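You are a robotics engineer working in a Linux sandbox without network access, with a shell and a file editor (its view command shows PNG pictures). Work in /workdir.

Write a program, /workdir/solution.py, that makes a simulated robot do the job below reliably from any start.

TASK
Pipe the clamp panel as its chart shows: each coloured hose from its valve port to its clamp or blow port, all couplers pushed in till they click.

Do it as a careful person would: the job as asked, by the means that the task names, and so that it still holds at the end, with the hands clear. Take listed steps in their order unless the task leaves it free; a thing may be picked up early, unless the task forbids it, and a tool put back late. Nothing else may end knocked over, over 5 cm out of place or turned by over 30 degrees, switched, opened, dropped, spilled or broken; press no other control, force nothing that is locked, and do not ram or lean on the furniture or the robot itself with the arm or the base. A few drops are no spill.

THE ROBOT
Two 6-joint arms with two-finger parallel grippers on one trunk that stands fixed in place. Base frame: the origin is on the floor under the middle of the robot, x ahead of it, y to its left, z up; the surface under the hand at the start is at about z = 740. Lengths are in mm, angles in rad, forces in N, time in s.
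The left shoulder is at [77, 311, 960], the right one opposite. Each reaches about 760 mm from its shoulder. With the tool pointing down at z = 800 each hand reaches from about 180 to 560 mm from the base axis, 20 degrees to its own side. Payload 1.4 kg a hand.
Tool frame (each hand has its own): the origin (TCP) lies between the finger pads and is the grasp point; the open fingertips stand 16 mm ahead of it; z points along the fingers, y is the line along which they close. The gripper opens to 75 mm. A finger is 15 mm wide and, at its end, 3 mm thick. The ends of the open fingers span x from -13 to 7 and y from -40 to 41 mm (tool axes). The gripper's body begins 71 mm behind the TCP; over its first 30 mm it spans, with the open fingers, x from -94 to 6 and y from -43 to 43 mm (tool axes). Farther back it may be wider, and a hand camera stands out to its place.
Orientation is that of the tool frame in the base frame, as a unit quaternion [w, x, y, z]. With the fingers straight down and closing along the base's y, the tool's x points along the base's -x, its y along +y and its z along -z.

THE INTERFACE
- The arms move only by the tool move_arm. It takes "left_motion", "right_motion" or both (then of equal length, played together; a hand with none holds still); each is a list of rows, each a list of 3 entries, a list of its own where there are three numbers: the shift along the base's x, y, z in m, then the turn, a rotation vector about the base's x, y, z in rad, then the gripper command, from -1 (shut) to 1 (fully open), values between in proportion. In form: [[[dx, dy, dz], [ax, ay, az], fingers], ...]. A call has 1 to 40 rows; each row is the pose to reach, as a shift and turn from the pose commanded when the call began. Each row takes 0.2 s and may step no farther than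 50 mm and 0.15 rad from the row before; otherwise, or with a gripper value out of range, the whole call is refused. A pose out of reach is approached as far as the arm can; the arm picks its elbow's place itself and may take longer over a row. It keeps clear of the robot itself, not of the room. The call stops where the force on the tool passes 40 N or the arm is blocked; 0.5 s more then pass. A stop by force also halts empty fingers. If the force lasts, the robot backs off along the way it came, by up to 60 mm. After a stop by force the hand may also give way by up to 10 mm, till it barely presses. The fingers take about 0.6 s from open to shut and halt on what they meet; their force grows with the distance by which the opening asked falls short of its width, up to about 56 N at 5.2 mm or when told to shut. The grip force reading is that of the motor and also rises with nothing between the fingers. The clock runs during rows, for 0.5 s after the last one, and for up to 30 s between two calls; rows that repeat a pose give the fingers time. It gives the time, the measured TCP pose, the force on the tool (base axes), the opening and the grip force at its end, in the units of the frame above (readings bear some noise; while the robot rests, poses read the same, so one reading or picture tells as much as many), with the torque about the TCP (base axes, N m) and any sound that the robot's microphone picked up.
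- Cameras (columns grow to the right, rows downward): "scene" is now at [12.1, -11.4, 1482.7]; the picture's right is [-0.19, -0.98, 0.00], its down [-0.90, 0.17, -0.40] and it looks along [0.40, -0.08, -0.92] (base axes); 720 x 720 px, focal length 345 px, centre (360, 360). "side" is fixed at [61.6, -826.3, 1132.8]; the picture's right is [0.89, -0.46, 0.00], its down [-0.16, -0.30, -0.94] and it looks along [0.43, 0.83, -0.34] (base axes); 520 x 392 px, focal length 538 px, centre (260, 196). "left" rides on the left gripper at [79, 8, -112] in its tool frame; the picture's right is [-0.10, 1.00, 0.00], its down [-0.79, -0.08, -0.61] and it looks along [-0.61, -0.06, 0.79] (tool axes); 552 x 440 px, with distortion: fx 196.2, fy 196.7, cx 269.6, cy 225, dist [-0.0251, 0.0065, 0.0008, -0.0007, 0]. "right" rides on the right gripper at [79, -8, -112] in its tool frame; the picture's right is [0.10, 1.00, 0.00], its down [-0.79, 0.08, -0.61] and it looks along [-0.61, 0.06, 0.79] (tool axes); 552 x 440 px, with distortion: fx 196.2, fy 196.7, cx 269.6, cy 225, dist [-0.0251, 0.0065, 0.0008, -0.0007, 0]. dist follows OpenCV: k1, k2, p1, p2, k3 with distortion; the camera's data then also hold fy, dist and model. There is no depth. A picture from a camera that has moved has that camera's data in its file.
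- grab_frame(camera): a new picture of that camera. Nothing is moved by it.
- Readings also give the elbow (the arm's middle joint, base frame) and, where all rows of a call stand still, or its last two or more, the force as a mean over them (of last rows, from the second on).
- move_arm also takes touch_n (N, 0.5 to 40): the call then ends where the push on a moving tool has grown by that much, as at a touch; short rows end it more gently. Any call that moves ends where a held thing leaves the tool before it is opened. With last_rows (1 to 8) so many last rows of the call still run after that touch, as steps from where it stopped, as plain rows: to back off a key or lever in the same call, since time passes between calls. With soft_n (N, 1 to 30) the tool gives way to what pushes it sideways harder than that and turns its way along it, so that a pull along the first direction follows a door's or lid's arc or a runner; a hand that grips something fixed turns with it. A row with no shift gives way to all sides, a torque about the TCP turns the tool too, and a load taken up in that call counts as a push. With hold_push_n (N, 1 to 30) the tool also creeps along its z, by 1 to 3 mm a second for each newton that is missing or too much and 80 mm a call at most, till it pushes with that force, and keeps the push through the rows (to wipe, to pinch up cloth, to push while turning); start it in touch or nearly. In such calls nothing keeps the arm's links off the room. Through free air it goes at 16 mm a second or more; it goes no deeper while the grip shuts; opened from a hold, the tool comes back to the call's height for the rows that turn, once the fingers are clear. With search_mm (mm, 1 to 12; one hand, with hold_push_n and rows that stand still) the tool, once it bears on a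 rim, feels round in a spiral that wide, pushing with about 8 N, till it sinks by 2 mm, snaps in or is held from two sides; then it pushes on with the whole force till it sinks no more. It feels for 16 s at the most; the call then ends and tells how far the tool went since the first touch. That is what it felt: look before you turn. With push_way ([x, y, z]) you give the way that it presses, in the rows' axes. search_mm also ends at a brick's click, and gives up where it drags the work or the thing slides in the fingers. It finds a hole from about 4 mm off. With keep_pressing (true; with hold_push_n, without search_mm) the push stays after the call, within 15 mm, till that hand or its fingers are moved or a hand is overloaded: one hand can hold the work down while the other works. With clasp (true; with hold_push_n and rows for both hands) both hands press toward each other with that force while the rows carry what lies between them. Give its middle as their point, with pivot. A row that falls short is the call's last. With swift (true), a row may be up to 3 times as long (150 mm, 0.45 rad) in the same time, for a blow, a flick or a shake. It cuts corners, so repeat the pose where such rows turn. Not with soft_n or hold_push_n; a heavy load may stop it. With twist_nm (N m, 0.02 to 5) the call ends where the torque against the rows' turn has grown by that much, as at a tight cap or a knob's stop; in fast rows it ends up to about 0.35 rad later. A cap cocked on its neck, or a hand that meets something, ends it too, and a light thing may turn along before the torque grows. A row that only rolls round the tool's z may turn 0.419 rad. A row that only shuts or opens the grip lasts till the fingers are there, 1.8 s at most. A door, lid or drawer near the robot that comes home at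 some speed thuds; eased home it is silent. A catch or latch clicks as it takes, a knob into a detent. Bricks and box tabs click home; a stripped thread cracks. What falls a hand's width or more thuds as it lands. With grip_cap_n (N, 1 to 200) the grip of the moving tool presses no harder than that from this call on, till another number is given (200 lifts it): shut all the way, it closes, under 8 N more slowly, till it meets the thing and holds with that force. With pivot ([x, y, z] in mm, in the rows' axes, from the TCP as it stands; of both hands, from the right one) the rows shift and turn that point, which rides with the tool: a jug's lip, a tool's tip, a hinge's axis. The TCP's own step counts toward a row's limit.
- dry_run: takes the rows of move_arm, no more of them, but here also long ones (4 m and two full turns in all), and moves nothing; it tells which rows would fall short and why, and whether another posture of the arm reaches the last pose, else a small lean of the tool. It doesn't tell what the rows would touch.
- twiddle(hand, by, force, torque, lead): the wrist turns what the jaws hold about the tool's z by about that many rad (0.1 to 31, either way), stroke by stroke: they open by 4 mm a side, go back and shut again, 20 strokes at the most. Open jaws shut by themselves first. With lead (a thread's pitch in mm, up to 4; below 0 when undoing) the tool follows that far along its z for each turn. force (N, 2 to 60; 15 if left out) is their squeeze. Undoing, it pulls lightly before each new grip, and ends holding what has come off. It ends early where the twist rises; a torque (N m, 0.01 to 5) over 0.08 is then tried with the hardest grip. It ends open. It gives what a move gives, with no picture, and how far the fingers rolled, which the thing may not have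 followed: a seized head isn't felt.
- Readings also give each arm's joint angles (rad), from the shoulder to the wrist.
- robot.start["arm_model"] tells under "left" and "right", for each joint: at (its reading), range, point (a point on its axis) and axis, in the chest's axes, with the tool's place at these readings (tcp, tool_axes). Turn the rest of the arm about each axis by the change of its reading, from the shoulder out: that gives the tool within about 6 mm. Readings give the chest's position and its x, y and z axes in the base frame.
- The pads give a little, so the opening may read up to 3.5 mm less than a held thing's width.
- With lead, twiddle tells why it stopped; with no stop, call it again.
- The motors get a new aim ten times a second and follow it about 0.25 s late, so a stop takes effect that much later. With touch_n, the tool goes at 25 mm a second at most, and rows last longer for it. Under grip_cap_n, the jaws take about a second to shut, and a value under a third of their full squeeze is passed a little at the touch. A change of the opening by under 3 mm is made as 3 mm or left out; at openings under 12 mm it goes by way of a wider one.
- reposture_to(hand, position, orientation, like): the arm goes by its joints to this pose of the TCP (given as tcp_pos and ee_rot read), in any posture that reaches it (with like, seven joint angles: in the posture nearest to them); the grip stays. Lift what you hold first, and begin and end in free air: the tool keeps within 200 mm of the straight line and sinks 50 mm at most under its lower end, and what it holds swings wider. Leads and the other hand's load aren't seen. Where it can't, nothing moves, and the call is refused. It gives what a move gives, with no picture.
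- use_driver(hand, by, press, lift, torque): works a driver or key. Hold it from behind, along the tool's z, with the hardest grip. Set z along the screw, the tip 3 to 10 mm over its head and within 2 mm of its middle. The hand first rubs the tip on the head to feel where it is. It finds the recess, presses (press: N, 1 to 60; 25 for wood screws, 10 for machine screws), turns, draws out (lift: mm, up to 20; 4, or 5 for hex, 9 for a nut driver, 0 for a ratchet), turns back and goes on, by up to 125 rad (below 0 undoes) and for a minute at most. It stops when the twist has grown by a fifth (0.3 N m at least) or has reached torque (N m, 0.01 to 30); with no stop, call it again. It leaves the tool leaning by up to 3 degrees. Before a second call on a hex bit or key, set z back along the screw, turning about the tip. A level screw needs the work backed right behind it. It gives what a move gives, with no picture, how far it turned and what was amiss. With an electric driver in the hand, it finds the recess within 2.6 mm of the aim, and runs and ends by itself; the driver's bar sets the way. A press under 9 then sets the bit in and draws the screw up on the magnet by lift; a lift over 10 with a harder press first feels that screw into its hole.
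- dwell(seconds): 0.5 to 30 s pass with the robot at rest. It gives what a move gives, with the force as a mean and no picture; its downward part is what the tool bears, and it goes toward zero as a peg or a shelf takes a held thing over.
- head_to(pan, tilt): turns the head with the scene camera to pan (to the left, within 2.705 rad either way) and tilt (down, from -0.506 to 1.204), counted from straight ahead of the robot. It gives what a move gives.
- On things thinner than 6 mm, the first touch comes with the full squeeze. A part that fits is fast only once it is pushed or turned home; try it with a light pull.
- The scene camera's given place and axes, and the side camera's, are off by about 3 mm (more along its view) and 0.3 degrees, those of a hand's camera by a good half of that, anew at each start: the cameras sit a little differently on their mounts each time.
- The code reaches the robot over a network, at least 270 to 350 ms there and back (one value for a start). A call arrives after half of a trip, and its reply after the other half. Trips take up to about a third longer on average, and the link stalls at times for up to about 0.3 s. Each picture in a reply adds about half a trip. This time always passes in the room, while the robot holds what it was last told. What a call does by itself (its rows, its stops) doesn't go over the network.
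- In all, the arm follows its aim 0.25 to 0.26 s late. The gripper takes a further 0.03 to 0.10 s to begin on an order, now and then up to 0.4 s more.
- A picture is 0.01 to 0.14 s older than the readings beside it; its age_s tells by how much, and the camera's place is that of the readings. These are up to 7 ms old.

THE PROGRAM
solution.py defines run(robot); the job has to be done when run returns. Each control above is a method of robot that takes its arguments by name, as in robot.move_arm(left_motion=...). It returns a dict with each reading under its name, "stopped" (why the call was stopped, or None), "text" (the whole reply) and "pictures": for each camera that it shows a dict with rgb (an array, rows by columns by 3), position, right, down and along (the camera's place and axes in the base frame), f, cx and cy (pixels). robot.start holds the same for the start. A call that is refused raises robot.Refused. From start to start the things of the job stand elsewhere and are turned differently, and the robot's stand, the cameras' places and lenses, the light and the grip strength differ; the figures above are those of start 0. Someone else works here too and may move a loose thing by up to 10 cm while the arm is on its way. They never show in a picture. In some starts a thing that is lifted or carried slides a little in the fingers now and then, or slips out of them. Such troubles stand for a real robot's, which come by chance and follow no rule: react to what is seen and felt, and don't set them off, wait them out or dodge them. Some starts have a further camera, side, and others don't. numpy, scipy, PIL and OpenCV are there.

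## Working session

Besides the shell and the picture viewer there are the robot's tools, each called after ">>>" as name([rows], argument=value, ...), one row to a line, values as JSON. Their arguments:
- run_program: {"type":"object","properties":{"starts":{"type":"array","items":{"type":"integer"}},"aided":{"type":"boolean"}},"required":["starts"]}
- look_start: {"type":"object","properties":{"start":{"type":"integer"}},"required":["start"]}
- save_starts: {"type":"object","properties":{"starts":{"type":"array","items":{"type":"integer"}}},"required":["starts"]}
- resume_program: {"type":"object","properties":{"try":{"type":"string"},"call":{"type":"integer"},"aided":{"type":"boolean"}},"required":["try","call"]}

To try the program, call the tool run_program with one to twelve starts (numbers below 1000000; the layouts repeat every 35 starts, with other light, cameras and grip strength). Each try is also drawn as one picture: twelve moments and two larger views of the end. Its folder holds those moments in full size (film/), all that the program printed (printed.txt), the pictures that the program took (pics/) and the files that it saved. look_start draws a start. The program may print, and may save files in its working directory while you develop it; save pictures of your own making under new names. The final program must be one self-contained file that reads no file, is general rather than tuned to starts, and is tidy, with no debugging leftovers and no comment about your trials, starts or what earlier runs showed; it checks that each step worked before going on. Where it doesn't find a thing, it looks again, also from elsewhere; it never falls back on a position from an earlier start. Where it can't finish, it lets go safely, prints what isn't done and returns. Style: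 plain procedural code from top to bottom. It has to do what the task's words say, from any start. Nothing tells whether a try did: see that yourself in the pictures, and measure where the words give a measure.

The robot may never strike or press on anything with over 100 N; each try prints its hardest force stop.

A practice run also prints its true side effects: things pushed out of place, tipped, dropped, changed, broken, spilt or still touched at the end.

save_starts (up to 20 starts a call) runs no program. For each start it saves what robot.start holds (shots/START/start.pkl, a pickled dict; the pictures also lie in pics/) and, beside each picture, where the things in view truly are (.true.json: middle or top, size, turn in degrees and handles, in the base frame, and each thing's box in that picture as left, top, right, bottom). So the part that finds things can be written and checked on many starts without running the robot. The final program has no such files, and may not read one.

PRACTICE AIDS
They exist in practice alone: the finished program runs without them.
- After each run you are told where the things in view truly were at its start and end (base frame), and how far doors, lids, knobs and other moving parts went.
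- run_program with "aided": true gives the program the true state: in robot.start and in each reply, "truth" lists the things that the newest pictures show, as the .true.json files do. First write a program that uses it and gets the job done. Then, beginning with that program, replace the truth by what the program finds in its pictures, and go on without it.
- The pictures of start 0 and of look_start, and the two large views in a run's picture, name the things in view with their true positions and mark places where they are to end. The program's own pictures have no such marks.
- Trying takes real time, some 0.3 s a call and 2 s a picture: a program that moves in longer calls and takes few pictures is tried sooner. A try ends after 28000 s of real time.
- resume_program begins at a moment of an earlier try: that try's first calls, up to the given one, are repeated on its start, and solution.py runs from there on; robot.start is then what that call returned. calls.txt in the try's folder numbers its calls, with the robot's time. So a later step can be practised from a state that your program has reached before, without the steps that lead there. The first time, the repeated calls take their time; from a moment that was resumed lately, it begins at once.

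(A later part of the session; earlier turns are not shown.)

```bash
cd /workdir; cat src/c_cam.py src/d_move.py src/e_look.py
```

```text
# ---------------------------------------------------------------- pictures

def make_view(picture):
    """An undistorted picture with its camera matrix and the camera's pose as it was read."""
    matrix = np.array([[picture["f"], 0, picture["cx"]], [0, picture.get("fy", picture["f"]), picture["cy"]], [0, 0, 1.0]])
    rgb = np.asarray(picture["rgb"], np.float32)
    if picture.get("dist") is not None:
        maps = cv2.initUndistortRectifyMap(matrix, np.asarray(picture["dist"], float), None, matrix,
                                           rgb.shape[1::-1], cv2.CV_32FC1)
        rgb = np.clip(cv2.remap(rgb, maps[0], maps[1], cv2.INTER_CUBIC, borderMode=cv2.BORDER_REPLICATE), 0, 255)
    axes = Rotation.from_matrix(np.array([picture["right"], picture["down"], picture["along"]], float).T).as_matrix()
    return {"rgb": rgb, "matrix": matrix, "pose": (np.array(picture["position"], float), axes),
            "hidden": np.zeros(rgb.shape[:2], bool)}


def project(view, points, pose=None):
    """Pixels (column, row) of points in the base frame."""
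    local = to_local(pose or view["pose"], points)
    return local[..., :2] / np.maximum(local[..., 2:], 5.0) * view["matrix"].diagonal()[:2] + view["matrix"][:2, 2]


def rays(view, pixels):
    flat = (np.asarray(pixels, float) - view["matrix"][:2, 2]) / view["matrix"].diagonal()[:2]
    return unit(np.concatenate([flat, np.ones_like(flat[..., :1])], -1) @ view["pose"][1].T)


def sample(image, pixels):
    """Bilinear samples at a two-dimensional array of pixels."""
    return cv2.remap(image, pixels.astype(np.float32), None, cv2.INTER_LINEAR, borderMode=cv2.BORDER_REPLICATE)


def warmth(rgb):
    return (rgb[..., 0] - rgb[..., 2]) / (rgb[..., 0] + rgb[..., 2] + 40)


def fill_hull(canvas, pixels, value):
    corners = np.round(np.clip(pixels, -2e4, 2e4) * 16).astype(np.int32)
    cv2.fillConvexPoly(canvas, cv2.convexHull(corners), value, cv2.LINE_8, 4)


# ---------------------------------------------------------------- the panel as a landmark

def draw_lettering():
    """The plate's lettering at 4 px/mm, as the robot reads it."""
    sheet = np.zeros((1000, 1200), np.uint8)
    for text, left, right, top, bottom, stroke in LETTERING:
        strokes = np.zeros((300, 1200), np.uint8)
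        cv2.putText(strokes, text, (20, 250), cv2.FONT_HERSHEY_SIMPLEX, 8, 255, 1)
        if text == "1":
            cv2.line(strokes, (62, 250), (150, 250), 255)
        rows, cols = np.nonzero(strokes)
        ys = np.interp(cols, (cols.min(), cols.max()), (left - stroke / 2, right + stroke / 2))
        xs = np.interp(rows, (rows.min(), rows.max()), (top - stroke / 2, bottom + stroke / 2))
        for x, y in zip(xs, ys):
            cv2.circle(sheet, (round((150 - y) * 64), round((125 - x) * 64)), round(stroke * 30), 255, -1, cv2.LINE_8, 4)
    return sheet


SHEET = draw_lettering()


def draw_panel(view, panel):
    """What the camera should see of the panel: one picture of its lettering, one of its brass and lamps."""
    zoom = 4
    height, width = view["rgb"].shape[:2]
    matrix = np.array([[zoom, 0, (zoom - 1) / 2], [0, zoom, (zoom - 1) / 2], [0, 0, 1]]) @ view["matrix"]
    big = {"matrix": matrix, "pose": compose(inverse(panel), view["pose"])}
    eye, axes = big["pose"]
    warp = matrix @ axes.T @ np.c_[(0, -0.25, 0), (-0.25, 0, 0), np.array([125, 150, PLATE_Z]) - eye]
    letters = cv2.warpPerspective(SHEET, warp, (width * zoom, height * zoom))
    brass = np.zeros_like(letters)
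    solids = [(box_corners(box), 0) for box in BLOCKS] + [(box_corners(BLOW_BLOCK), 255)]
    solids.sort(key=lambda solid: -np.linalg.norm(solid[0].mean(0) - eye))
    solids += [(np.r_[ring(lamp - UP, 2.8, 8), ring(lamp + UP, 2.0, 8)], 255) for lamp in LAMPS]
    for port in sorted(np.r_[VALVE_PORTS, CLAMP_PORTS], key=lambda port: -np.linalg.norm(port - eye)):
        nut = [ring(port - depth * UP, radius, 6) for depth, radius in ((7.4, 10.2), (1.8, 10.2), (0.4, 8.8))]
        solids += [(np.concatenate(nut), 255), (ring(port, 5.0, 16), 0)]
    for corners, value in solids:
        if to_local(big["pose"], corners)[:, 2].max() > 5:
            fill_hull(letters, project(big, corners), 0)
            fill_hull(brass, project(big, corners), value)
    return [cv2.GaussianBlur(cv2.resize(layer, (width, height), interpolation=cv2.INTER_AREA).astype(np.float32), (0, 0), 0.7)
            for layer in (letters, brass)]


def match_marks(view, panel, reach):
    """For each mark in sight: its place, its expected pixel, its match at all shifts within reach, its firmness."""
    marks = [(0, ((bottom - 3, right - 3, PLATE_Z), (top + 3, left + 3, PLATE_Z))) for _, left, right, top, bottom, _ in LETTERING]
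    marks += [(1, (port - (11, 10, 8), port + (11, 10, 0))) for port in np.r_[VALVE_PORTS, CLAMP_PORTS]]
    marks += [(1, (lamp - (5, 5, 1), lamp + (5, 5, 1))) for lamp in LAMPS]
    drawn = draw_panel(view, panel)
    layers = [np.pad(layer, reach, mode="edge") for layer in (view["rgb"].min(2), warmth(view["rgb"]))]
    matches = []
    for layer, box in marks:
        corners = to_base(panel, box_corners(box))
        pixels = project(view, corners)
        (left, top), (right, bottom) = np.floor(pixels.min(0) - 0.5).astype(int), np.ceil(pixels.max(0) + 1.5).astype(int)
        if min(left, top) < 0 or right > drawn[0].shape[1] or bottom > drawn[0].shape[0]:
            continue
        patch = drawn[layer][top:bottom, left:right]
        if to_local(view["pose"], corners)[:, 2].min() < 20 or patch.std() < 12 or view["hidden"][top:bottom, left:right].mean() > 0.1:
            continue
        fit = cv2.matchTemplate(layers[layer][top:bottom + 2 * reach, left:right + 2 * reach], patch, cv2.TM_CCOEFF_NORMED)
        slopes = np.stack(np.gradient(patch)[::-1], -1).reshape(-1, 2)
        values, vectors = np.linalg.eigh(slopes.T @ slopes)
        noise = 0.25 + 0.006 * max(patch.shape)
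        firmness = np.sqrt(np.maximum(values, 0) / values[1])[:, None] * vectors.T / noise
        matches.append((corners.mean(0), project(view, corners.mean(0)), fit, firmness))
    return matches


def pixel_jacobian(view, points):
    steps = np.diag([0.1] * 3 + [1e-3] * 3)
    return np.stack([(project(view, points, nudged(view["pose"], step)) - project(view, points)) / step.sum() for step in steps], -1)


def peak_near(fit, guess, radius):
    """The sub-pixel shift and the height of the peak of a match near a guessed shift, or None."""
    reach = len(fit) // 2
    col, row = np.clip(np.round(guess).astype(int) + reach, radius, 2 * reach - radius)
    window = fit[row - radius:row + radius + 1, col - radius:col + radius + 1]
    i, j = np.unravel_index(window.argmax(), window.shape)
    if min(i, j) == 0 or max(i, j) == 2 * radius or window[i, j] < 0.65:
        return None
    w = window[i - 1:i + 2, j - 1:j + 2].astype(float)
    mixed = (w[0, 0] + w[2, 2] - w[0, 2] - w[2, 0]) / 4
    curve = np.array([[w[1, 0] + w[1, 2] - 2 * w[1, 1], mixed], [mixed, w[0, 1] + w[2, 1] - 2 * w[1, 1]]])
    offset = -np.linalg.solve(curve - 1e-4 * np.eye(2), [(w[1, 2] - w[1, 0]) / 2, (w[2, 1] - w[0, 1]) / 2])
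    return np.array([col + j, row + i]) - radius - reach + np.clip(offset, -1, 1), w[1, 1]


def register(view, panel, spread):
    """Correct a view's camera pose by the panel's marks, given the covariance of that pose.

    Returns the information matrix of what the marks told, or None if too few of them agree.
    """
    prior = view["pose"]
    trial = dict(view)
    for reach in (32, 5, 4):
        matches = match_marks(trial, panel, reach)
        if len(matches) < 4:
            return None
        shifts = np.zeros((len(matches), 2))
        if reach > 5:
            guesses = RANDOM.multivariate_normal(np.zeros(6), spread, 12000) * RANDOM.uniform(0.5, 2.0, (12000, 1))
            shifts = np.einsum("mij,gj->gmi", pixel_jacobian(trial, np.array([m[0] for m in matches])), guesses)
            cells = np.clip(np.round(shifts).astype(int) + reach, 0, 2 * reach)
            votes = sum(cv2.GaussianBlur(cv2.dilate(np.maximum(m[2], 0) ** 3, np.ones((3, 3))), (0, 0), 1.0)
                        [cells[:, k, 1], cells[:, k, 0]] for k, m in enumerate(matches))
            shifts = shifts[votes.argmax()]
        peaks = [(m, peak_near(m[2], shift, 4 if reach > 4 else 3)) for m, shift in zip(matches, shifts)]
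        peaks = [(m[0], m[1] + peak[0], m[3] * min(1.0, 0.1 / max(1 - peak[1], 0.01))) for m, peak in peaks if peak]
        if len(peaks) < 4:
            return None
        points, pixels, weights = (np.array(column) for column in zip(*peaks))
        whiten = np.linalg.cholesky(np.linalg.inv(spread)).T

        def misfit(step):
            errors = project(view, points, nudged(prior, step)) - pixels
            return np.r_[np.einsum("mij,mj->mi", weights, errors).ravel(), whiten @ step]

        step = least_squares(misfit, step_between(prior, trial["pose"]), loss="soft_l1", x_scale="jac").x
        result = least_squares(misfit, step, loss="cauchy", f_scale=1.5, x_scale="jac")
        trial["pose"] = nudged(prior, result.x)
    good = np.linalg.norm(project(trial, points) - pixels, axis=1) < 1.3
    view["dbg"] = (points, pixels, good, len(matches))  # DEV
    if good.sum() < max(4, 0.35 * len(matches)):
        return None
    view["pose"] = trial["pose"]
    rows = np.einsum("mij,mjk->mik", weights[good], pixel_jacobian(view, points[good])).reshape(-1, 6)
    return rows.T @ rows


def find_panel(view):
    """The panel's pose from a picture taken from above, or None."""
    xs, ys = np.arange(700, 60, -2.0), np.arange(450, -450, -2.0)
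    grid = np.stack(np.broadcast_arrays(xs[:, None], ys[None, :], TABLE_Z + PLATE_Z), -1)
    top = sample(view["rgb"].min(2), project(view, grid))
    top = np.clip(top - cv2.morphologyEx(top, cv2.MORPH_OPEN, np.ones((9, 9))), 0, 80)
    best = (-1.0, None)
    for yaw in np.arange(-30, 30.1, 1.5):
        spin = cv2.getRotationMatrix2D((74.5, 62), yaw, 1.0)
        pattern = cv2.warpAffine(cv2.resize(SHEET, (150, 125), interpolation=cv2.INTER_AREA), spin, (150, 125))
        fit = cv2.matchTemplate(top, cv2.GaussianBlur(pattern.astype(np.float32), (0, 0), 1.0), cv2.TM_CCOEFF_NORMED)
        _, score, _, (col, row) = cv2.minMaxLoc(fit)
        if score > best[0]:
            best = (score, (np.array([xs[row] - 124, ys[col] - 149, TABLE_Z]), turn(np.radians(yaw) * UP)))
    panel = best[1]
    lever = np.r_[np.cross(UP, view["pose"][0] - panel[0]), UP]
    spread = np.diag([4.0, 4.0, 0.01, 1e-5, 1e-5, 1e-5]) ** 2 + np.outer(lever, lever) * 0.02 ** 2
    trial = dict(view)
    if register(trial, panel, spread) is None:
        return None
    view["dbg"] = trial["dbg"]  # DEV
    place, axes = compose(view["pose"], compose(inverse(trial["pose"]), panel))
    return np.r_[place[:2], TABLE_Z], turn(np.arctan2(axes[1, 0], axes[0, 0]) * UP)

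# ---------------------------------------------------------------- moving

def row_counts(hand, track):
    """How many full-speed rows each stretch of a joint track takes."""
    places, axes = linkage(hand, track)[0]
    steps = step_between((places[:-1], axes[:-1]), (places[1:], axes[1:]))
    return np.maximum.reduce([length(steps[:, :3]) / 42, length(steps[:, 3:]) / 0.13, abs(np.diff(track, axis=0)).max(1) / 0.16]) + 1e-6


def subdivide(corners, pieces):
    return np.concatenate([corners[:1]] + [np.linspace(a, b, pieces + 1)[1:] for a, b in zip(corners, corners[1:])])


def send(job, tracks):
    """Play one row for each posture of equally long joint tracks."""
    count = len(next(iter(tracks.values())))
    for first in range(0, count, 40):
        motions = {}
        for hand, track in tracks.items():
            places, axes = linkage(hand, np.clip(track[first:first + 40], JOINT_RANGE[0] + 0.02, JOINT_RANGE[1] - 0.02))[0]
            motions[hand + "_motion"] = [[(step[:3] / 1000).tolist(), step[3:].tolist(), job["gap"][hand] / 37.5 - 1]
                                         for step in unwrapped(step_between(job["aim"][hand], (places, axes)))]
            job["aim"][hand] = (places[-1], axes[-1])
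        job["reply"] = job["robot"].move_arm(**motions)
        if job["reply"]["stopped"] or "out of reach" in job["reply"]["text"]:
            job["aim"].update({hand: read_pose(job["reply"], hand) for hand in tracks})
            raise RuntimeError(job["reply"]["stopped"] or "a pose was out of reach")


def unwrapped(steps):
    """Steps whose rotation vectors run on smoothly past half a turn."""
    for before, step in zip(steps, steps[1:]):
        if length(step[3:] - before[3:]) > np.pi:
            step[3:] -= 2 * np.pi * unit(step[3:])
    return steps


def drive(job, routes, pace=1.0):
    """Move one or both arms smoothly through lists of postures."""
    tracks = {hand: subdivide(np.array([solve_joints(hand, job["aim"][hand]), *route]), max(2, 40 // len(route)))
              for hand, route in routes.items()}
    marks = {hand: np.r_[0, np.cumsum(row_counts(hand, track))] for hand, track in tracks.items()}
    count = int(max(mark[-1] for mark in marks.values()) / pace) + 3
    speeds = np.minimum(3, np.minimum(np.arange(1, count + 1), np.arange(count, 0, -1)))
    parts = np.r_[np.cumsum(speeds) / speeds.sum(), 1.0]
    send(job, {hand: np.stack([np.interp(parts * marks[hand][-1], marks[hand], angles) for angles in track.T], -1)
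               for hand, track in tracks.items()})


def straight(job, hand, start, end):
    """Postures along the straight way between two poses of the tool."""
    return joints_to(job, hand, nudged(start, times(np.linspace(0.125, 1, 8), step_between(start, end))))


def glide(job, hand, pose, pace=0.3):
    """Move the tool straight to a pose, keeping the lead that its aim has over it."""
    lead = np.clip(solve_joints(hand, job["aim"][hand]) - joints_now(job, hand), -0.03, 0.03)
    drive(job, {hand: straight(job, hand, tool_now(job, hand), pose) + lead}, pace)


def settle(job, hand, pose, tolerance):
    """Glide to a pose and take up what the joints' friction leaves."""
    for _ in range(4):
        glide(job, hand, pose)
        if length(tool_now(job, hand)[0] - pose[0]) < tolerance:
            break


def set_gap(job, hand, gap):
    job["gap"][hand] = gap
    send(job, {hand: [solve_joints(hand, job["aim"][hand])] * 3})


def find_route(job, hand, goal):
    """Postures by which an arm gets to a goal with room all the way."""
    start, gap = joints_now(job, hand), max(job["gap"][hand], 15)
    nodes = [start, goal]
    for joints in (start, goal, (start + goal) / 2):
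        place, axes = tool_at(job["trim"], hand, joints)
        shifts = np.r_[times((50, 110, 180), UP), RANDOM.uniform((-60, -40, 0), (90, 140, 200), (6, 3)) * (1, SIDE[hand], 1)]
        nodes += [node for node in joints_to(job, hand, (place + shifts, axes)) if leeway(node) > 0.03]
    room = clearance(job, hand, np.array(nodes), gap)
    stops = [k for k in range(2, len(nodes)) if room[k] > 20]
    cost = cdist(*[np.array(nodes) * (2, 2, 1.5, 1, 1, 0.7)] * 2) + 0.1
    routes = [(0, 1)] + [(0, a, 1) for a in stops] + [(0, a, b, 1) for a in stops for b in stops if a != b]
    spare = {}

    def slack(a, b):
        if (a, b) not in spare:
            track = np.linspace(nodes[a], nodes[b], 6 + int(12 * cost[a, b]))
            places = linkage(hand, track)[0][0]
            needed = np.minimum.reduce([min(room[k], 22) - 2 + 0.1 * length(places - places[end]) for k, end in ((a, 0), (b, -1))])
            spare[a, b] = (clearance(job, hand, track, gap) - np.minimum(needed, 20)).min()
        return spare[a, b]

    routes.sort(key=lambda route: cost[route[:-1], route[1:]].sum())
    for allowance in (0, -12):
        for route in routes:
            if all(slack(a, b) >= allowance for a, b in zip(route, route[1:])):
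                return [nodes[k] for k in route[1:]]
    raise RuntimeError(f"the {hand} arm has no clear way")


def loosen(job, hand):
    """After a long move the play in the joints is unknown again."""
    play = TRIM_ROWS[hand][PLAY]
    job["trim"][play] = job["doubt"][play] = job["doubt"][:, play] = 0.0
    job["doubt"][play, play] = ARM_DOUBT[PLAY] ** 2


def travel(job, hand, pose, pace=1.0):
    """Take the tool to a pose by a way that is clear of everything."""
    goal = joints_to(job, hand, pose)
    if abs(goal - joints_now(job, hand)).max() > 0.03:
        drive(job, {hand: find_route(job, hand, goal)}, pace)
        loosen(job, hand)


def parked(hand):
    return np.array([290.0, 410.0 * SIDE[hand], 1010.0]), tool_axes(0.0, 0.2)


def park(job, hand):
    travel(job, hand, parked(hand))


# ---------------------------------------------------------------- looking

def screens(job):
    """What may stand in a camera's way: each tool's pose and gap, and balls that fill the rest of the arms."""
    tools, balls = [], []
    for hand in HANDS:
        gap = job["reply"][hand + "_finger_gap"]
        centres, radii = arm_balls(job, hand, joints_now(job, hand)[None], gap)
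        tools.append((tool_now(job, hand), gap))
        balls.append(np.c_[centres[0], radii][to_local(tools[-1][0], centres[0])[:, 2] < -70])
    return tools, np.concatenate(balls)


def hidden_pixels(view, target=None):
    """The pixels that the arms cover; with a target, only by their parts in front of it."""
    tools, balls = view["screens"]
    eye = view["pose"][0]
    solids = []
    for tool, gap in tools:
        for side in (-1, 1):
            faces = [to_base(tool, np.c_[FINGER[:, 0], side * (gap / 2 + outer * FINGER[:, 2]), FINGER[:, 1]]) for outer in (0, 1)]
            if target is None:
                in_front = True
            elif length(target - tool[0]) < 35:
                in_front = side * to_local(tool, eye)[1] > gap / 2
            else:
                in_front = length(faces[0] - eye).min() < length(target - eye)
            if in_front:
                solids += [np.r_[faces[0][k:k + 4], faces[1][k:k + 4]] for k in range(0, len(FINGER) - 2, 2)]
    far = length(balls[:, :3] - eye)
    balls = balls[(far > 70) & (far < (np.inf if target is None else length(target - eye)))]
    sight = unit(balls[:, :3] - eye)
    across = unit(np.cross(sight, view["pose"][1][:, 0]))
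    solids += list(balls[:, None, :3] + balls[:, 3, None, None] * (ring(0, 1, 10)[:, :2] @ np.stack([across, np.cross(sight, across)], 1)))
    mask = np.zeros(view["rgb"].shape[:2], np.uint8)
    for corners in solids:
        if to_local(view["pose"], corners)[:, 2].min() > 5:
            fill_hull(mask, project(view, corners), 1)
    return mask


def camera_at(job, trim, hand, joints):
    return compose(tool_at(trim, hand, joints), nudged(job["mount"][hand], trim[TRIM_ROWS[hand][MOUNT]]))


def look(job, camera):
    """Take a picture. Where a hand's camera sees the panel, this also improves that arm's calibration."""
    view = make_view(job["robot"].grab_frame(camera=camera)["pictures"][camera])
    view["screens"] = screens(job)
    if camera not in HANDS:
        view["pose"] = job.get("head", view["pose"])
        return view
    joints = solve_joints(camera, compose(view["pose"], inverse(job["mount"][camera])))
    view["pose"] = expected = camera_at(job, job["trim"], camera, joints)
    view["hidden"] = hidden_pixels(view)
    slopes = np.zeros((6, len(FIRST_TRIM)))
    for k in np.r_[:4, TRIM_ROWS[camera].ravel()]:
        change = 0.01 * FIRST_DOUBT[k] * np.eye(len(FIRST_TRIM))[k]
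        slopes[:, k] = step_between(expected, camera_at(job, job["trim"] + change, camera, joints)) / change[k]
    spread = slopes @ job["doubt"] @ slopes.T + np.diag([0.5] * 3 + [0.0015] * 3) ** 2
    told = register(view, job["panel"], spread)
    view["sure"] = told is not None
    if view["sure"]:
        gain = job["doubt"] @ slopes.T @ np.linalg.inv(spread)
        job["trim"] += gain @ step_between(expected, view["pose"])
        job["doubt"] -= gain @ (spread - np.linalg.inv(np.linalg.inv(spread) + told)) @ gain.T
        job["doubt"] = (job["doubt"] + job["doubt"].T) / 2
        view["screens"] = screens(job)
    view.update(joints=joints, expected=expected)  # DEV
    return view


def in_sight(job, hand, tools, points):
    """Whether points lie in the part of a hand's picture that its own gripper leaves free."""
    eyes, axes = compose(tools, job["mount"][hand])
    x, y, z = np.moveaxis((points - eyes[:, None]) @ axes, -1, 0)
    return (abs(x) < 1.1 * z) & (y > -0.9 * z) & (y < np.clip(abs(x) - 0.62 * z, -0.3 * z, 0.3 * z))


def viewpoint(job, hand, coupler, across, facing, shunned=()):
    """A free pose from which a hand sees a coupler from near by, across a given direction, and the panel too.

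    With facing above zero it prefers to look against that direction. It keeps away from shunned camera places.
    """
    count = 8000
    targets = to_base(coupler, times((2, 18, 34), UP))
    sight = unit(level(RANDOM.uniform(-np.pi, np.pi, count)) - times(np.tan(RANDOM.uniform(0.35, 1.4, count)), UP))
    far = RANDOM.uniform(130, 300, count)
    within = unit(np.c_[RANDOM.uniform(-1.0, 1.0, count), RANDOM.uniform(-0.8, 0.1, count), np.ones(count)])
    axes = turn(times(RANDOM.uniform(-np.pi, np.pi, count), sight)) @ turn(np.pi * unit(sight + within))
    eyes = targets[1] - times(far, sight)
    tools = compose((eyes, axes), inverse(job["mount"][hand]))
    joints = joints_to(job, hand, tools)
    marks = in_sight(job, hand, tools, to_base(job["panel"], np.r_[VALVE_PORTS, CLAMP_PORTS] - 20 * UP)).sum(1)
    worth = (length(np.cross(sight, across)) * length(np.cross(sight, coupler[1][:, 2])) ** 2 * (2 + np.minimum(marks, 6))
             * (1 - facing * dot(sight, across)) / far / (6 + length(joints - joints_now(job, hand))))
    for eye in shunned:
        worth *= np.interp(length(sight - unit(targets[1] - eye)), (0.1, 0.6), (0.05, 1))
    usable = np.flatnonzero((leeway(joints) > 0.1) & in_sight(job, hand, tools, targets).all(1))
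    other = OTHER[hand]
    places, sizes = arm_balls(job, other, joints_now(job, other)[None], job["reply"][other + "_finger_gap"])
    things = np.r_[hose_balls(job), np.c_[places[0], sizes]]
    things = things[cdist(things[:, :3], targets).min(1) > 18]
    for target, loss in zip(targets, (0.25, 0.5, 0.7)):
        back = unit(eyes[usable] - target)
        along = np.maximum(back @ (things[:, :3] - target).T, 0)
        miss = np.sqrt(np.maximum(length(things[:, :3] - target) ** 2 - along ** 2, 0)) - things[:, 3] - 0.1 * along
        worth[usable] *= np.interp(miss.min(1), (2, 10), (loss, 1))
        worth[usable] *= np.where(bench_distance(job, target + times(np.arange(12, 100, 8)[:, None], back)).min(0) < 0, loss, 1)
    between = targets[0] + np.linspace(0.1, 0.9, 12)[:, None, None] * (eyes[usable] - targets[0])
    usable = usable[box_distance(between, ROBOT_BOXES).min(0) > 4]
    for batch in np.array_split(usable[np.argsort(-worth[usable])], len(usable) // 60 + 1):
        for k in batch[clearance(job, hand, joints[batch], job["gap"][hand]) > 32] if len(batch) else ():
            return tools[0][k], tools[1][k]
    raise RuntimeError(f"the {hand} hand finds no place to look from")


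def pose_by_panel(job, hand, x, y, z, heading, lean):
    """A pose given for the left hand in the panel's frame and in degrees; for the right hand it is mirrored."""
    return compose(job["panel"], (np.array([x, y * SIDE[hand], z]), tool_axes(heading * SIDE[hand] * DEGREE, lean * DEGREE)))


def calibrate(job, hand):
    """Look at the panel from several postures."""
    sure = 0
    for place in [(20, 110, 190, -30, 5), (-20, 150, 110, 0, -25), (30, -40, 130, -10, 5), (50, 80, 130, -115, 15),
                  (0, 40, 140, -70, 35), (0, 120, 220, -60, 0), (60, 0, 200, 0, 0)]:
        if sure < 5:
            travel(job, hand, pose_by_panel(job, hand, *place))
            sure += look(job, hand)["sure"]
    park(job, hand)
    if sure < 3:
        raise RuntimeError(f"the {hand} hand's camera doesn't find the panel")
```

```bash
cd /workdir; cat src/f_see.py src/z_dev.py
```

```text
# ---------------------------------------------------------------- finding couplers in pictures

COLOURS = ("red", "blue", "yellow", "green", "black")
# Hue and least saturation; brass looks like the yellow hose.
TINTS = {"red": (2, 0.3), "blue": (217, 0.26), "yellow": (42, 0.4), "green": (130, 0.2)}
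STEEL, BRASS, RUBBER = range(3)
MIDDLE, COLLAR_TOP, SLEEVE, RADIUS = 18.0, 18.6, 29.0, 7.8
# Spots on a coupler's edges: the part inside, the distance from the tip, the radius, the angle round
# from the camera's side, which way is outward (0 sideways, 1 toward the hose, -1 toward the tip), weight.
EDGES = np.array(
    [(STEEL, z, 3.7, angle, 0, 0.7) for z in (2, 4.5, 9, 11.5) for angle in (-90, 90)] + [(STEEL, 0.5, 3.0, 0, -1, 0.7)]
    + [(BRASS, z, RADIUS, angle, 0, 2.0) for z in (15, 17) for angle in (-90, 90)]
    + [(part, z, RADIUS, angle, way, 1.0) for part, z, way in ((BRASS, 13.5, -1), (BRASS, COLLAR_TOP, 1), (RUBBER, COLLAR_TOP, -1))
       for angle in (-50, -32, -12, 12, 32, 50)]
    + [(RUBBER, z, RADIUS, angle, 0, 1.0) for z in (21, 24, 27, 30, 33, 36) for angle in (-90, 90)]
    + [(RUBBER, 38.8, RADIUS, angle, 1, 1.0) for angle in (-56, 56)]
    + [(RUBBER, z, radius, angle, 0, 0.8) for z, radius in ((44.5, 4.4), (50, 3.0), (56, 3.0)) for angle in (-90, 90)])
# Spots inside it: the part, the distance from the tip, the angle round from the camera's side.
INSIDE = np.array([(BRASS, 16, angle) for angle in (-50, -30, -10, 10, 30, 50)]
                  + [(RUBBER, z, angle) for z in (22, 28, 34) for angle in (-40, 0, 40)])
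# In the panel's frame: where couplers are sought, the valves' black coils, and places from which a hand looks.
WORK_AREA = ((-260, -480, 0), (218, 520, 120))
COIL_ROW = ((78, -120, 0), (135, 120, 120))
LOOKOUTS = [(20, 275, 255, -75, 3), (30, 350, 240, -70, -5), (20, 130, 270, -70, 0)]


def ramp(values, zero, one):
    return np.clip((values - zero) / (one - zero), 0, 1)


def likeness(rgb, colour):
    """How much each pixel looks like a colour, from 0 to 1."""
    hue, saturation, value = cv2.split(cv2.cvtColor(rgb, cv2.COLOR_RGB2HSV))
    saturation = saturation * value / (value + 6)
    if colour == "steel":
        return ramp(value, 15, 45) * ramp(saturation, 0.6, 0.35)
    if colour == "black":
        return ramp(value, 125, 45) * ramp(saturation, 0.42, 0.18)
    middle, least = TINTS[colour]
    return ramp(abs((hue - middle + 180) % 360 - 180), 30, 14) * ramp(saturation, least, least + 0.3)


def tinted(view, colour, target=None):
    """The view with the layers that a coupler of one colour near a target is matched against."""
    rgb = cv2.GaussianBlur(view["rgb"], (0, 0), 0.5)
    seen = 1 - hidden_pixels(view, target).astype(np.float32)
    seen[[0, -1]] = seen[:, [0, -1]] = 0
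    brass = likeness(rgb, "yellow")
    brass = np.maximum(brass, ramp(rgb[..., 0], 150, 220) * ramp(warmth(rgb), 0.04, 0.15) * cv2.dilate(brass, np.ones((7, 7))))
    return dict(view, shades=np.sqrt(rgb + 4), parts=np.dstack([likeness(rgb, "steel"), brass, likeness(rgb, colour), seen]),
                trust=np.array([1.0, 1.0, 0.5 if colour == "black" else 1.0]))


def coupler_pixels(view, guesses, z, front, side):
    """For each guess of a coupler's middle and axis, the pixels of spots so far from its tip, toward the camera and aside."""
    middles, axes = guesses[:, :3], unit(guesses[:, 3:])
    sides = unit(np.cross(axes, view["pose"][0] - middles))
    frames = np.stack([axes, np.cross(sides, axes), sides, middles - view["pose"][0]], 1) @ view["pose"][1] @ view["matrix"].T
    points = np.stack(np.broadcast_arrays(np.subtract(z, MIDDLE), front, side, 1), -1).astype(np.float32) @ frames.astype(np.float32)
    return points[..., :2] / np.maximum(points[..., 2:], 5)


def close_scores(view, guesses):
    """How well the edges and colours in a view fit each guess: about 0.2 to 0.6 for a true one."""
    part, z, radius, angle, way, weight = EDGES.T
    on_far_rim = way * (z != COLLAR_TOP) * dot(guesses[:, 3:], view["pose"][0] - guesses[:, :3])[:, None] > 0
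    edges = coupler_pixels(view, guesses, z, np.where(on_far_rim, -radius, radius) * np.cos(angle * DEGREE), radius * np.sin(angle * DEGREE))
    along = unit(np.diff(coupler_pixels(view, guesses, (10, 30), 0, 0), axis=1))
    across = unit(np.diff(coupler_pixels(view, guesses, MIDDLE, 0, (-7, 7)), axis=1))
    outward = times(way, along) + times((way == 0) * np.sign(angle), across)
    inner, outer = sample(view["parts"], edges - 1.6 * outward), sample(view["parts"], edges + 1.1 * outward)
    contrast = length(sample(view["shades"], edges - 0.9 * outward) - sample(view["shades"], edges + 0.9 * outward))
    own = (slice(None), np.arange(len(EDGES)), part.astype(int))
    marks = (inner[own] * (0.35 * (1 - outer[own]) + 0.9 * contrast / (contrast + 3)) - 0.2) * inner[..., 3] * outer[..., 3]
    weight = weight * view["trust"][own[2]]
    part, z, angle = INSIDE.T
    inside = sample(view["parts"], coupler_pixels(view, guesses, z, RADIUS * np.cos(angle * DEGREE), RADIUS * np.sin(angle * DEGREE)))
    filling = (inside[:, np.arange(len(INSIDE)), part] - 0.6) * inside[..., 3]
    return (marks @ weight + filling @ view["trust"][part]) / weight.sum()


def far_scores(view, guesses):
    """How much each guess looks like the thick end of a thin hose, from 0 to about 1."""
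    def bars(z, radius, offset):
        sides = offset[..., None] + (-radius - 4, -0.45 * radius, 0.45 * radius, radius + 4)
        tints = sample(view["slim"], coupler_pixels(view, guesses, np.broadcast_to(z[:, None], sides.shape).ravel(), 0, sides.ravel()))
        left, inner, other, right = np.moveaxis(tints.reshape(-1, *sides.shape), -1, 0)
        return np.maximum(np.minimum(inner, other) - 0.7 * np.maximum(left, right) - 0.3 * np.minimum(left, right), 0).mean(-1).max(-1)

    runs = np.arange(6, 60, 9.0)
    sleeve = bars(np.array([22.0, 28.0, 34.0]), 8.5, np.zeros((1, 3)))
    hose = bars(44 + runs, 2.0, np.outer(np.linspace(-1, 1, 9) ** 3 + np.linspace(-1, 1, 9), runs ** 2 / 280))
    beyond = sample(view["slim"], coupler_pixels(view, guesses, (2, 7, 2, 7, -5), 0, (-6, -6, 6, 6, 0))).mean(1)
    collar = sample(view["parts"], coupler_pixels(view, guesses, 16, 6.5, (-4, 0, 4)))[..., BRASS].mean(1)
    return sleeve ** 0.6 * (hose + 0.02) ** 0.6 * (1 - beyond) * (1 + 0.4 * collar)


def best_fits(view, guesses, rate, count):
    """Improve the best distinct guesses by random steps. Returns them and their scores, best first.

    rate(trials, origins) scores trials, given the guesses that they began as.
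    """
    scores = np.concatenate([rate(some, some) for some in np.array_split(guesses, len(guesses) // 2000 + 1)])
    chosen = []
    while len(chosen) < count and scores.max() > -np.inf:
        chosen.append(guesses[scores.argmax()])
        aside = np.cross(guesses[:, :3] - chosen[-1][:3], unit(chosen[-1][:3] - view["pose"][0]))
        scores[(length(aside) < 5) & (length(guesses[:, 3:] - chosen[-1][3:]) < 0.5)] = -np.inf
    fits, origins = np.array(chosen), np.repeat(chosen, 40, 0)
    for size in np.geomspace(2.0, 0.2, 12):
        steps = RANDOM.normal(0, size, (len(fits), 40, 6)) * (1, 1, 1, 0.06, 0.06, 0.06)
        steps[..., :3] += times(RANDOM.normal(0, 2 * size, steps.shape[:2]), unit(fits[:, None, :3] - view["pose"][0]))
        steps[:, 0] = 0
        trials = (fits[:, None] + steps).reshape(-1, 6)
        trials[:, 3:] = unit(trials[:, 3:])
        scores = rate(trials, origins).reshape(-1, 40)
        fits = trials.reshape(-1, 40, 6)[np.arange(len(fits)), scores.argmax(1)]
    order = np.argsort(-scores.max(1))
    return fits[order], scores.max(1)[order]


def as_guess(coupler):
    return np.r_[to_base(coupler, MIDDLE * UP), coupler[1][:, 2]]


def as_coupler(guess):
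    return coupler_pose(guess[:3] - MIDDLE * unit(guess[3:]), guess[3:])


def spread_of(place, tilt, way=np.zeros(3)):
    """The covariance of a guess that is so unsure in place and tilt, and besides along one way."""
    return np.diag(np.repeat((place, tilt), 3)) ** 2 + np.pad(np.outer(way, way), (0, 3))


def refine(views, guess, spread, noises, least):
    """Fit a coupler in each view and join what they tell; noises says by how many mm each view may be off.

    Returns the better guess, its covariance and each view's score.
    """
    sightings, scores = {}, np.zeros(len(views))

    def joined():
        doubt = np.linalg.inv(np.linalg.inv(spread) + sum(weight for _, weight in sightings.values()))
        return guess + doubt @ sum((weight @ (fit - guess) for fit, weight in sightings.values()), np.zeros(6)), doubt

    for k in 2 * list(range(len(views))):
        sightings.pop(k, None)
        expected, doubt = joined()
        root = np.linalg.cholesky(doubt + spread_of(1.5 + noises[k], 0.03))
        whiten = np.linalg.inv(root)
        guesses = expected + RANDOM.normal(size=(2500, 6)) @ root.T * RANDOM.uniform(0.4, 1.7, (2500, 1))
        fits, marks = best_fits(views[k], guesses, lambda trials, _: close_scores(views[k], trials) - 0.005 * length((trials - expected) @ whiten.T) ** 2, 5)
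        scores[k] = marks[0]
        if marks[0] > least:
            sight = unit(fits[0, :3] - views[k]["pose"][0])
            side = unit(np.cross(sight, fits[0, 3:]))
            rows = np.array([np.r_[side / noises[k], 0, 0, 0], np.r_[np.cross(side, sight) / (noises[k] + 0.4), 0, 0, 0],
                             np.r_[0, 0, 0, side * min(100 * marks[0], 35)]])
            sightings[k] = fits[0], rows.T @ rows
    return *joined(), scores


def slimmed(view, colour, distance):
    """The view with one more layer: what has this colour and, at this distance, is no wider than a coupler."""
    view = tinted(view, colour)
    rubber, seen = view["parts"][..., RUBBER], view["parts"][..., 3]
    disc = cv2.getStructuringElement(cv2.MORPH_ELLIPSE, (int(30 * view["matrix"][0, 0] / distance) | 1,) * 2)
    if colour == "black":
        shade = view["shades"].max(2)
        slim = np.sqrt(rubber) * ramp(cv2.morphologyEx(shade, cv2.MORPH_CLOSE, disc) / shade, 1.08, 1.4)
    else:
        slim = np.sqrt(cv2.morphologyEx(rubber, cv2.MORPH_TOPHAT, disc))
    thick = ramp(cv2.GaussianBlur(slim * seen, (0, 0), len(disc) / 10), 0.35, 0.8).astype(float) + 1e-9
    return dict(view, slim=slim * seen, chance=thick.ravel() / thick.sum())


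def sleeve_of(guesses):
    return guesses[..., :3] + (SLEEVE - MIDDLE) * guesses[..., 3:]


def search(views, lodge):
    """The likeliest couplers anywhere in some views, best first, each with its score in every view.

    lodge(eye, rays) gives places and axes that sleeves on these rays might have.
    """
    def guesses_on(view, sights):
        sleeves, axes = lodge(view["pose"][0], sights)
        return np.c_[sleeves - (SLEEVE - MIDDLE) * axes, axes][:12000]

    def rating(some):
        return lambda trials, origins: (sum(far_scores(view, trials) for view in some)
                                        - 0.01 * length((trials - origins) / np.repeat((5.0, 0.2), 3)) ** 2)

    leads = []
    for view in views:
        rows, cols = np.unravel_index(RANDOM.choice(view["slim"].size, 60000, p=view["chance"]), view["slim"].shape)
        guesses = guesses_on(view, rays(view, np.c_[cols, rows]))
        if len(guesses):
            fits = best_fits(view, guesses, rating([view]), 20)[0][:10]
            leads += [fits, guesses_on(view, np.tile(unit(sleeve_of(fits) - view["pose"][0]), (1000, 1)))]
    found = []
    for fit in best_fits(views[0], np.concatenate(leads), rating(views), 20)[0] if leads else ():
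        if all(length(np.cross(sleeve_of(fit - other), unit(other[:3] - view["pose"][0]))) > 15 for other, _ in found for view in views):
            found.append((fit, np.array([far_scores(view, fit[None])[0] for view in views])))
    return found


def rested(guess, reach):
    """The coupler of a guess, laid flat on the table if its sleeve is no farther than reach above it."""
    if (guess[2] + np.array([-4.0, 20.0]) * guess[5]).max() < TABLE_Z + RADIUS + reach:
        guess = np.r_[guess[:2], TABLE_Z + RADIUS, guess[3:5], 0.0]
    return as_coupler(guess)


def resting_ends(job, colour, views):
    """The couplers of a hose that rest on the bench: two that lie, or one that stands while the other is plugged."""
    plugged = job["ends"][colour][:job["plugged"][colour]]

    def lodge(eye, sights):
        rises = RANDOM.uniform(0.0, 1.0, len(sights)) ** (0.7 if plugged else 6) * (90 if plugged else 40) * DEGREE
        axes = times(np.cos(rises), level(RANDOM.uniform(-np.pi, np.pi, len(sights)))) + times(np.sin(rises), UP)
        heights = TABLE_Z + 8 + 22 * np.sin(rises) + np.maximum(RANDOM.uniform(-60, 50, len(sights)), 0)
        places = eye + times((heights - eye[2]) / np.minimum(sights[:, 2], -0.05), sights)
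        local = to_local(job["panel"], places)
        fit = (box_distance(local, [WORK_AREA]) < 0) & (box_distance(local, [COIL_ROW]) > 0)
        fit &= abs(np.minimum(bench_distance(job, places) - 8, bench_distance(job, places - 27 * axes) - 2)) < 7
        for end in plugged:
            fit &= (length(np.cross(to_base(end, 40 * UP) - eye, sights)) > 30) & (length(places - end[0]) < 300)
        return places[fit], axes[fit]

    found = search([slimmed(view, colour, 0.85 * (view["pose"][0][2] - TABLE_Z)) for view in views], lodge)
    log("   found", colour, *[(to_local(job["panel"], f[:3]).round(), (s * 100).round()) for f, s in found[:3]])  # DEV
    return [rested(fit, 8.0) for fit, scores in found if scores.max() > 0.65 or scores.sum() > 0.45 * (len(views) + 0.3)][:2 - len(plugged)]


def survey(job, colour):
    """Find the couplers that are not plugged. The hands look from more and more places till one hose's are found."""
    views = [look(job, "scene")]
    wanted = 2 - job["plugged"][colour]
    ends = resting_ends(job, colour, views) or job["ends"][colour][job["plugged"][colour]:]
    hands = HANDS[::-1] if ends and to_local(job["panel"], ends[0][0])[1] < 0 else HANDS
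    for count, (hand, place) in enumerate((hand, place) for hand in hands for place in LOOKOUTS):
        travel(job, hand, shifted(pose_by_panel(job, hand, *place), RANDOM.uniform(-12, 12, 3)))
        views.append(look(job, hand))
        ends = resting_ends(job, colour, views)
        if len(ends) == wanted or count == len(LOOKOUTS) - 1:
            park(job, hand)
        if len(ends) == wanted:
            break
    park(job, hand)
    case(job, "survey", colour, views, job["panel"])  # DEV
    for other in COLOURS:
        done = job["plugged"][other]
        if other == colour:
            job["ends"][other][done:] = ends
        elif done < 2:
            job["ends"][other][done:] = resting_ends(job, other, views) or job["ends"][other][done:]
    if not ends:
        raise RuntimeError(f"no free {colour} coupler is in sight")


def hanging_end(job, colour, held, views):
    """The coupler that hangs from a held one, or None."""
    def lodge(eye, sights):
        places = eye + times(dot(held[0] - 80 * UP - eye, sights) + RANDOM.uniform(-220, 220, len(sights)), sights)
        out, down = length((places - held[0])[:, :2]), held[0][2] - places[:, 2]
        fit = (out < 210) & (down > -10) & (down < 210) & (np.hypot(out, down) > 55) & (dot(places - eye, sights) > 80)
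        return places[fit], unit(UP + RANDOM.normal(0, 0.17, (fit.sum(), 3)))

    found = search([slimmed(view, colour, 0.8 * length(held[0] - 80 * UP - view["pose"][0])) for view in views], lodge)
    log("   hanging", colour, *[(to_local(held, f[:3]).round(), (s * 100).round()) for f, s in found[:3]])  # DEV
    return as_coupler(found[0][0]) if found and np.sort(found[0][1])[-2] > 0.35 else None


def find_hanging(job, colour, holder):
    """Find the free end of a hose that a hand holds up, with the head's and both hands' cameras."""
    other = OTHER[holder]
    for x, y, z, heading, lean in ((330, 170, 1100, -70, 60), (400, 210, 1060, -80, 65), (290, 230, 1080, -50, 45)):
        travel(job, other, (np.array([x, y * SIDE[other], z]), tool_axes(heading * SIDE[other] * DEGREE, lean * DEGREE)))
        job["reply"] = job["robot"].dwell(seconds=1.0)
        views = [look(job, camera) for camera in ("scene", *HANDS)]
        end = hanging_end(job, colour, held_now(job, holder), views)
        case(job, "hang", colour, views, shifted(held_now(job, holder), -150 * UP), holder, end)  # DEV
        if end:
            return end
    raise RuntimeError(f"the {colour} hose's hanging end isn't in sight")


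def measure_coupler(job, colour, views, end):
    """A free coupler's pose from near views; the last of them counts most."""
    noises = [2.0] * (len(views) - 1) + [0.5]
    guess, _, scores = refine([tinted(view, colour) for view in views], as_guess(end), spread_of(7.0, 0.2), noises, 0.12)
    case(job, "free", colour, views, end, None, as_coupler(guess), scores)  # DEV
    if scores.min() < 0.12:
        raise RuntimeError(f"the {colour} coupler isn't where it was seen")
    return rested(guess, 3.0 if len(views) == 1 else 0.8)


def anchored(job, view, port):
    """A view that showed too few of the panel's marks, with its camera shifted so that at least one port fits."""
    for place, pixel, fit, _ in () if view["sure"] else match_marks(view, job["panel"], 14):
        peak = length(place - port) < 10 and peak_near(fit, (0, 0), 14)
        if peak:
            eye = place - length(place - view["pose"][0]) * rays(view, pixel + peak[0])
            return dict(view, pose=(eye, view["pose"][1]), sure=True)
    return view


def measure_held(job, colour, views, held, port):
    """A held coupler's pose near a port, from its own hand's view and a watcher's, and whether each of them told."""
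    views = [anchored(job, tinted(view, colour, to_base(held, SLEEVE * UP)), port) for view in views]
    axes = np.kron(np.eye(2), held[1])
    spread = axes @ np.diag([4.5, 1.5, 4.5, 0.06, 0.03, 0.001]) ** 2 @ axes.T
    guess, _, scores = refine(views, as_guess(held), spread, [0.5 if view["sure"] else 2.5 for view in views], 0.06)
    tip, axis = as_coupler(guess)[0], unit(guess[3:])
    job["scores"] = scores  # DEV
    return (tip, turn(np.cross(held[1][:, 2], axis)) @ held[1]), [score > 0.06 and view["sure"] for score, view in zip(scores, views)]


def read_chart(job, view):
    """The colours that the chart shows for the valve ports and for the clamp ports, each from the left, or None."""
    patch = np.stack(combinations([0], np.arange(-15, 16, 1.5), np.arange(-12, 13, 3)), -1)
    rows = []
    for line_ends in CHART_LINE_ENDS:
        pixels = project(view, to_base(compose(job["panel"], CHART), line_ends[:, None] + patch))
        shares = np.stack([sample(likeness(view["rgb"], colour), pixels).mean(1) for colour in COLOURS], 1)
        ports, picks = linear_sum_assignment(-shares)
        log("chart", picks, shares[ports, picks] * 100)  # DEV
        if shares[ports, picks].min() < 0.06:
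            return None
        rows.append([COLOURS[k] for k in picks])
    return rows




# ================================================================ development only
import pickle, time, traceback
np.set_printoptions(precision=1, suppress=True, linewidth=200)
DEV = {"views": [], "cases": [], "truth": {}, "n": 0, "calls": 0, "track": []}


def log(*a):
    job = DEV.get("job")
    with open("log.txt", "a") as f:
        print("%6.1f c%d" % (job["reply"]["clock"] if job else 0, DEV["calls"]), *a, file=f)


class Spy:
    def __init__(self, robot):
        self.robot = robot; self.start = robot.start; self.Refused = robot.Refused

    def __getattr__(self, name):
        def call(**kw):
            r = getattr(self.robot, name)(**kw)
            DEV["calls"] += 1
            if r.get("truth") is not None:
                DEV["now"] = r["truth"]
            if r.get("heard") or r.get("stopped"):
                log("   !", r.get("heard"), r.get("stopped"))
            if name == "move_arm":
                extra = [l for l in r["text"].split("\n") if not l.startswith(("left_", "right_", "chest", "head", "clock", "heard", "stopped")) and "joints allow" not in l]
                if extra: log("   text", extra)
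            return r
        return call


def true_panel(job):
    p = job["panel"][0]
    return np.array([round(p[0] / 50) * 50, round((p[1] + 10) / 50) * 50 - 10, 740.0]), np.eye(3)


def true_ends(job, colour, things=None):
    things = things or DEV.get("now") or []
    hose = [t for t in things if t["name"] == colour + " air hose"]
    out = []
    for t in things:
        if t["name"] == colour + " coupler" and hose:
            c = np.array(t["centre"]); corners = np.array(hose[0]["corners"])
            a = unit(corners[length(corners - c).argmin()] - c)
            tilt = np.radians(t["tilt"])
            a = np.r_[unit(a[:2] + 1e-6) * np.sin(tilt), abs(np.cos(tilt)) * (1 if a[2] >= 0 else -1)]
            y = unit(np.cross(UP + 1e-3 * AHEAD, a))
            out.append(compose(job["panel"], compose(inverse(true_panel(job)), (c - 20 * a, np.c_[np.cross(y, a), y, a]))))
    return out


_look = look
def look(job, camera):
    DEV["job"] = job
    view = _look(job, camera)
    DEV["n"] += 1
    view.update(n=DEV["n"], camera=camera, truth=DEV.get("now"), call=DEV["calls"])
    DEV["views"].append({k: v for k, v in view.items() if k not in ("rgb", "hidden")})
    if camera in HANDS:
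        d = view.get("dbg"); s = step_between(view["expected"], view["pose"])
        log("   look", DEV["n"], camera, view["sure"], d and "%d/%d" % (d[2].sum(), d[3]), s[:3], np.degrees(s[3:]).round(1))
    return view


def peek(job):
    if MODE.get("peek"):
        log("peek", look(job, "side")["n"], look(job, "scene")["n"])


def note_push(job, hand, port, force, reached):
    me = held_now(job, hand)
    t = min([t for t in DEV.get("now") or [] if "coupler" in t["name"]], key=lambda t: length(t["centre"] - me[0]), default=None)
    tr = t and (to_base(job["panel"], to_local(true_panel(job), t["centre"])) - port - 20 * UP, t["tilt"])
    log("   push", force, "reached %.1f" % reached, (me[0] - port)[:2], "true", tr, "F", job["reply"][hand + "_force"])


_drive = drive
def drive(job, routes, pace=1.0):
    before = {h: joints_now(job, h) for h in routes}
    _drive(job, routes, pace)
    for h in routes:
        DEV["track"].append((h, before[h], solve_joints(h, job["aim"][h]), joints_now(job, h)))


def traced(f):
    def g(job, *a, **k):
        log(f.__name__, *[x for x in a if isinstance(x, str)])
        t = time.process_time(); r = f(job, *a, **k)
        return r
    return g


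def nearest_true(job, colour, guess, views):
    ends = [e for v in views for e in true_ends(job, colour, v["truth"])]
    if not ends: return None
    e = min(ends[::-1], key=lambda e: length(e[0] - guess[0]))
    w = np.cross(guess[1][:, 2], e[1][:, 2])
    return e[0], turn(unit(w) * np.arctan2(length(w), guess[1][:, 2] @ e[1][:, 2])) @ guess[1]


def case(job, kind, colour, views, guess, hand=None, got=None, scores=0, told=""):
    true = nearest_true(job, colour, got or guess, views)
    DEV["cases"].append(dict(kind=kind, colour=colour, views=[v["n"] for v in views], guess=guess, true=true, hand=hand, got=got, scores=scores,
                             tool=hand and tool_now(job, hand), ends={c: list(e) for c, e in job["ends"].items()}, plugged=dict(job["plugged"])))
    if got:
        at = UP * (0 if kind == "held" else 28)
        d = lambda a, b: "%s%s" % (to_local(a, to_base(b, at)) - at, np.degrees(b[1][:, 2] @ a[1])[:2].round().astype(int))
        log("   case", kind, [v["n"] for v in views], (np.array(scores) * 100).astype(int), *[int(t) for t in told], "moved", d(guess, got), "ERR", true and d(got, true))


_pipe_hose = pipe_hose
def pipe_hose(job, colour, *a):
    DEV.setdefault("states", {})[DEV["calls"]] = pickle.dumps({k: v for k, v in job.items() if k not in ("robot", "reply")})
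    log("STEP", colour, job["plugged"][colour])
    _pipe_hose(job, colour, *a)

for _n in "take pick_up hand_over let_go bring_first_end bring_second_end swing_out plug push_home lay_down".split():
    globals()[_n] = traced(globals()[_n])

_run = run
def run(robot):
    try:
        _run(Spy(robot))
    except Exception:
        log(traceback.format_exc()); print(traceback.format_exc()[-200:])
    job = DEV.pop("job")
    DEV["state"] = {k: v for k, v in job.items() if k not in ("robot", "reply")}
    pickle.dump(DEV, open("dev.pkl", "wb"))
    print("plugged", job["plugged"], "clock", job["reply"]["clock"])
```

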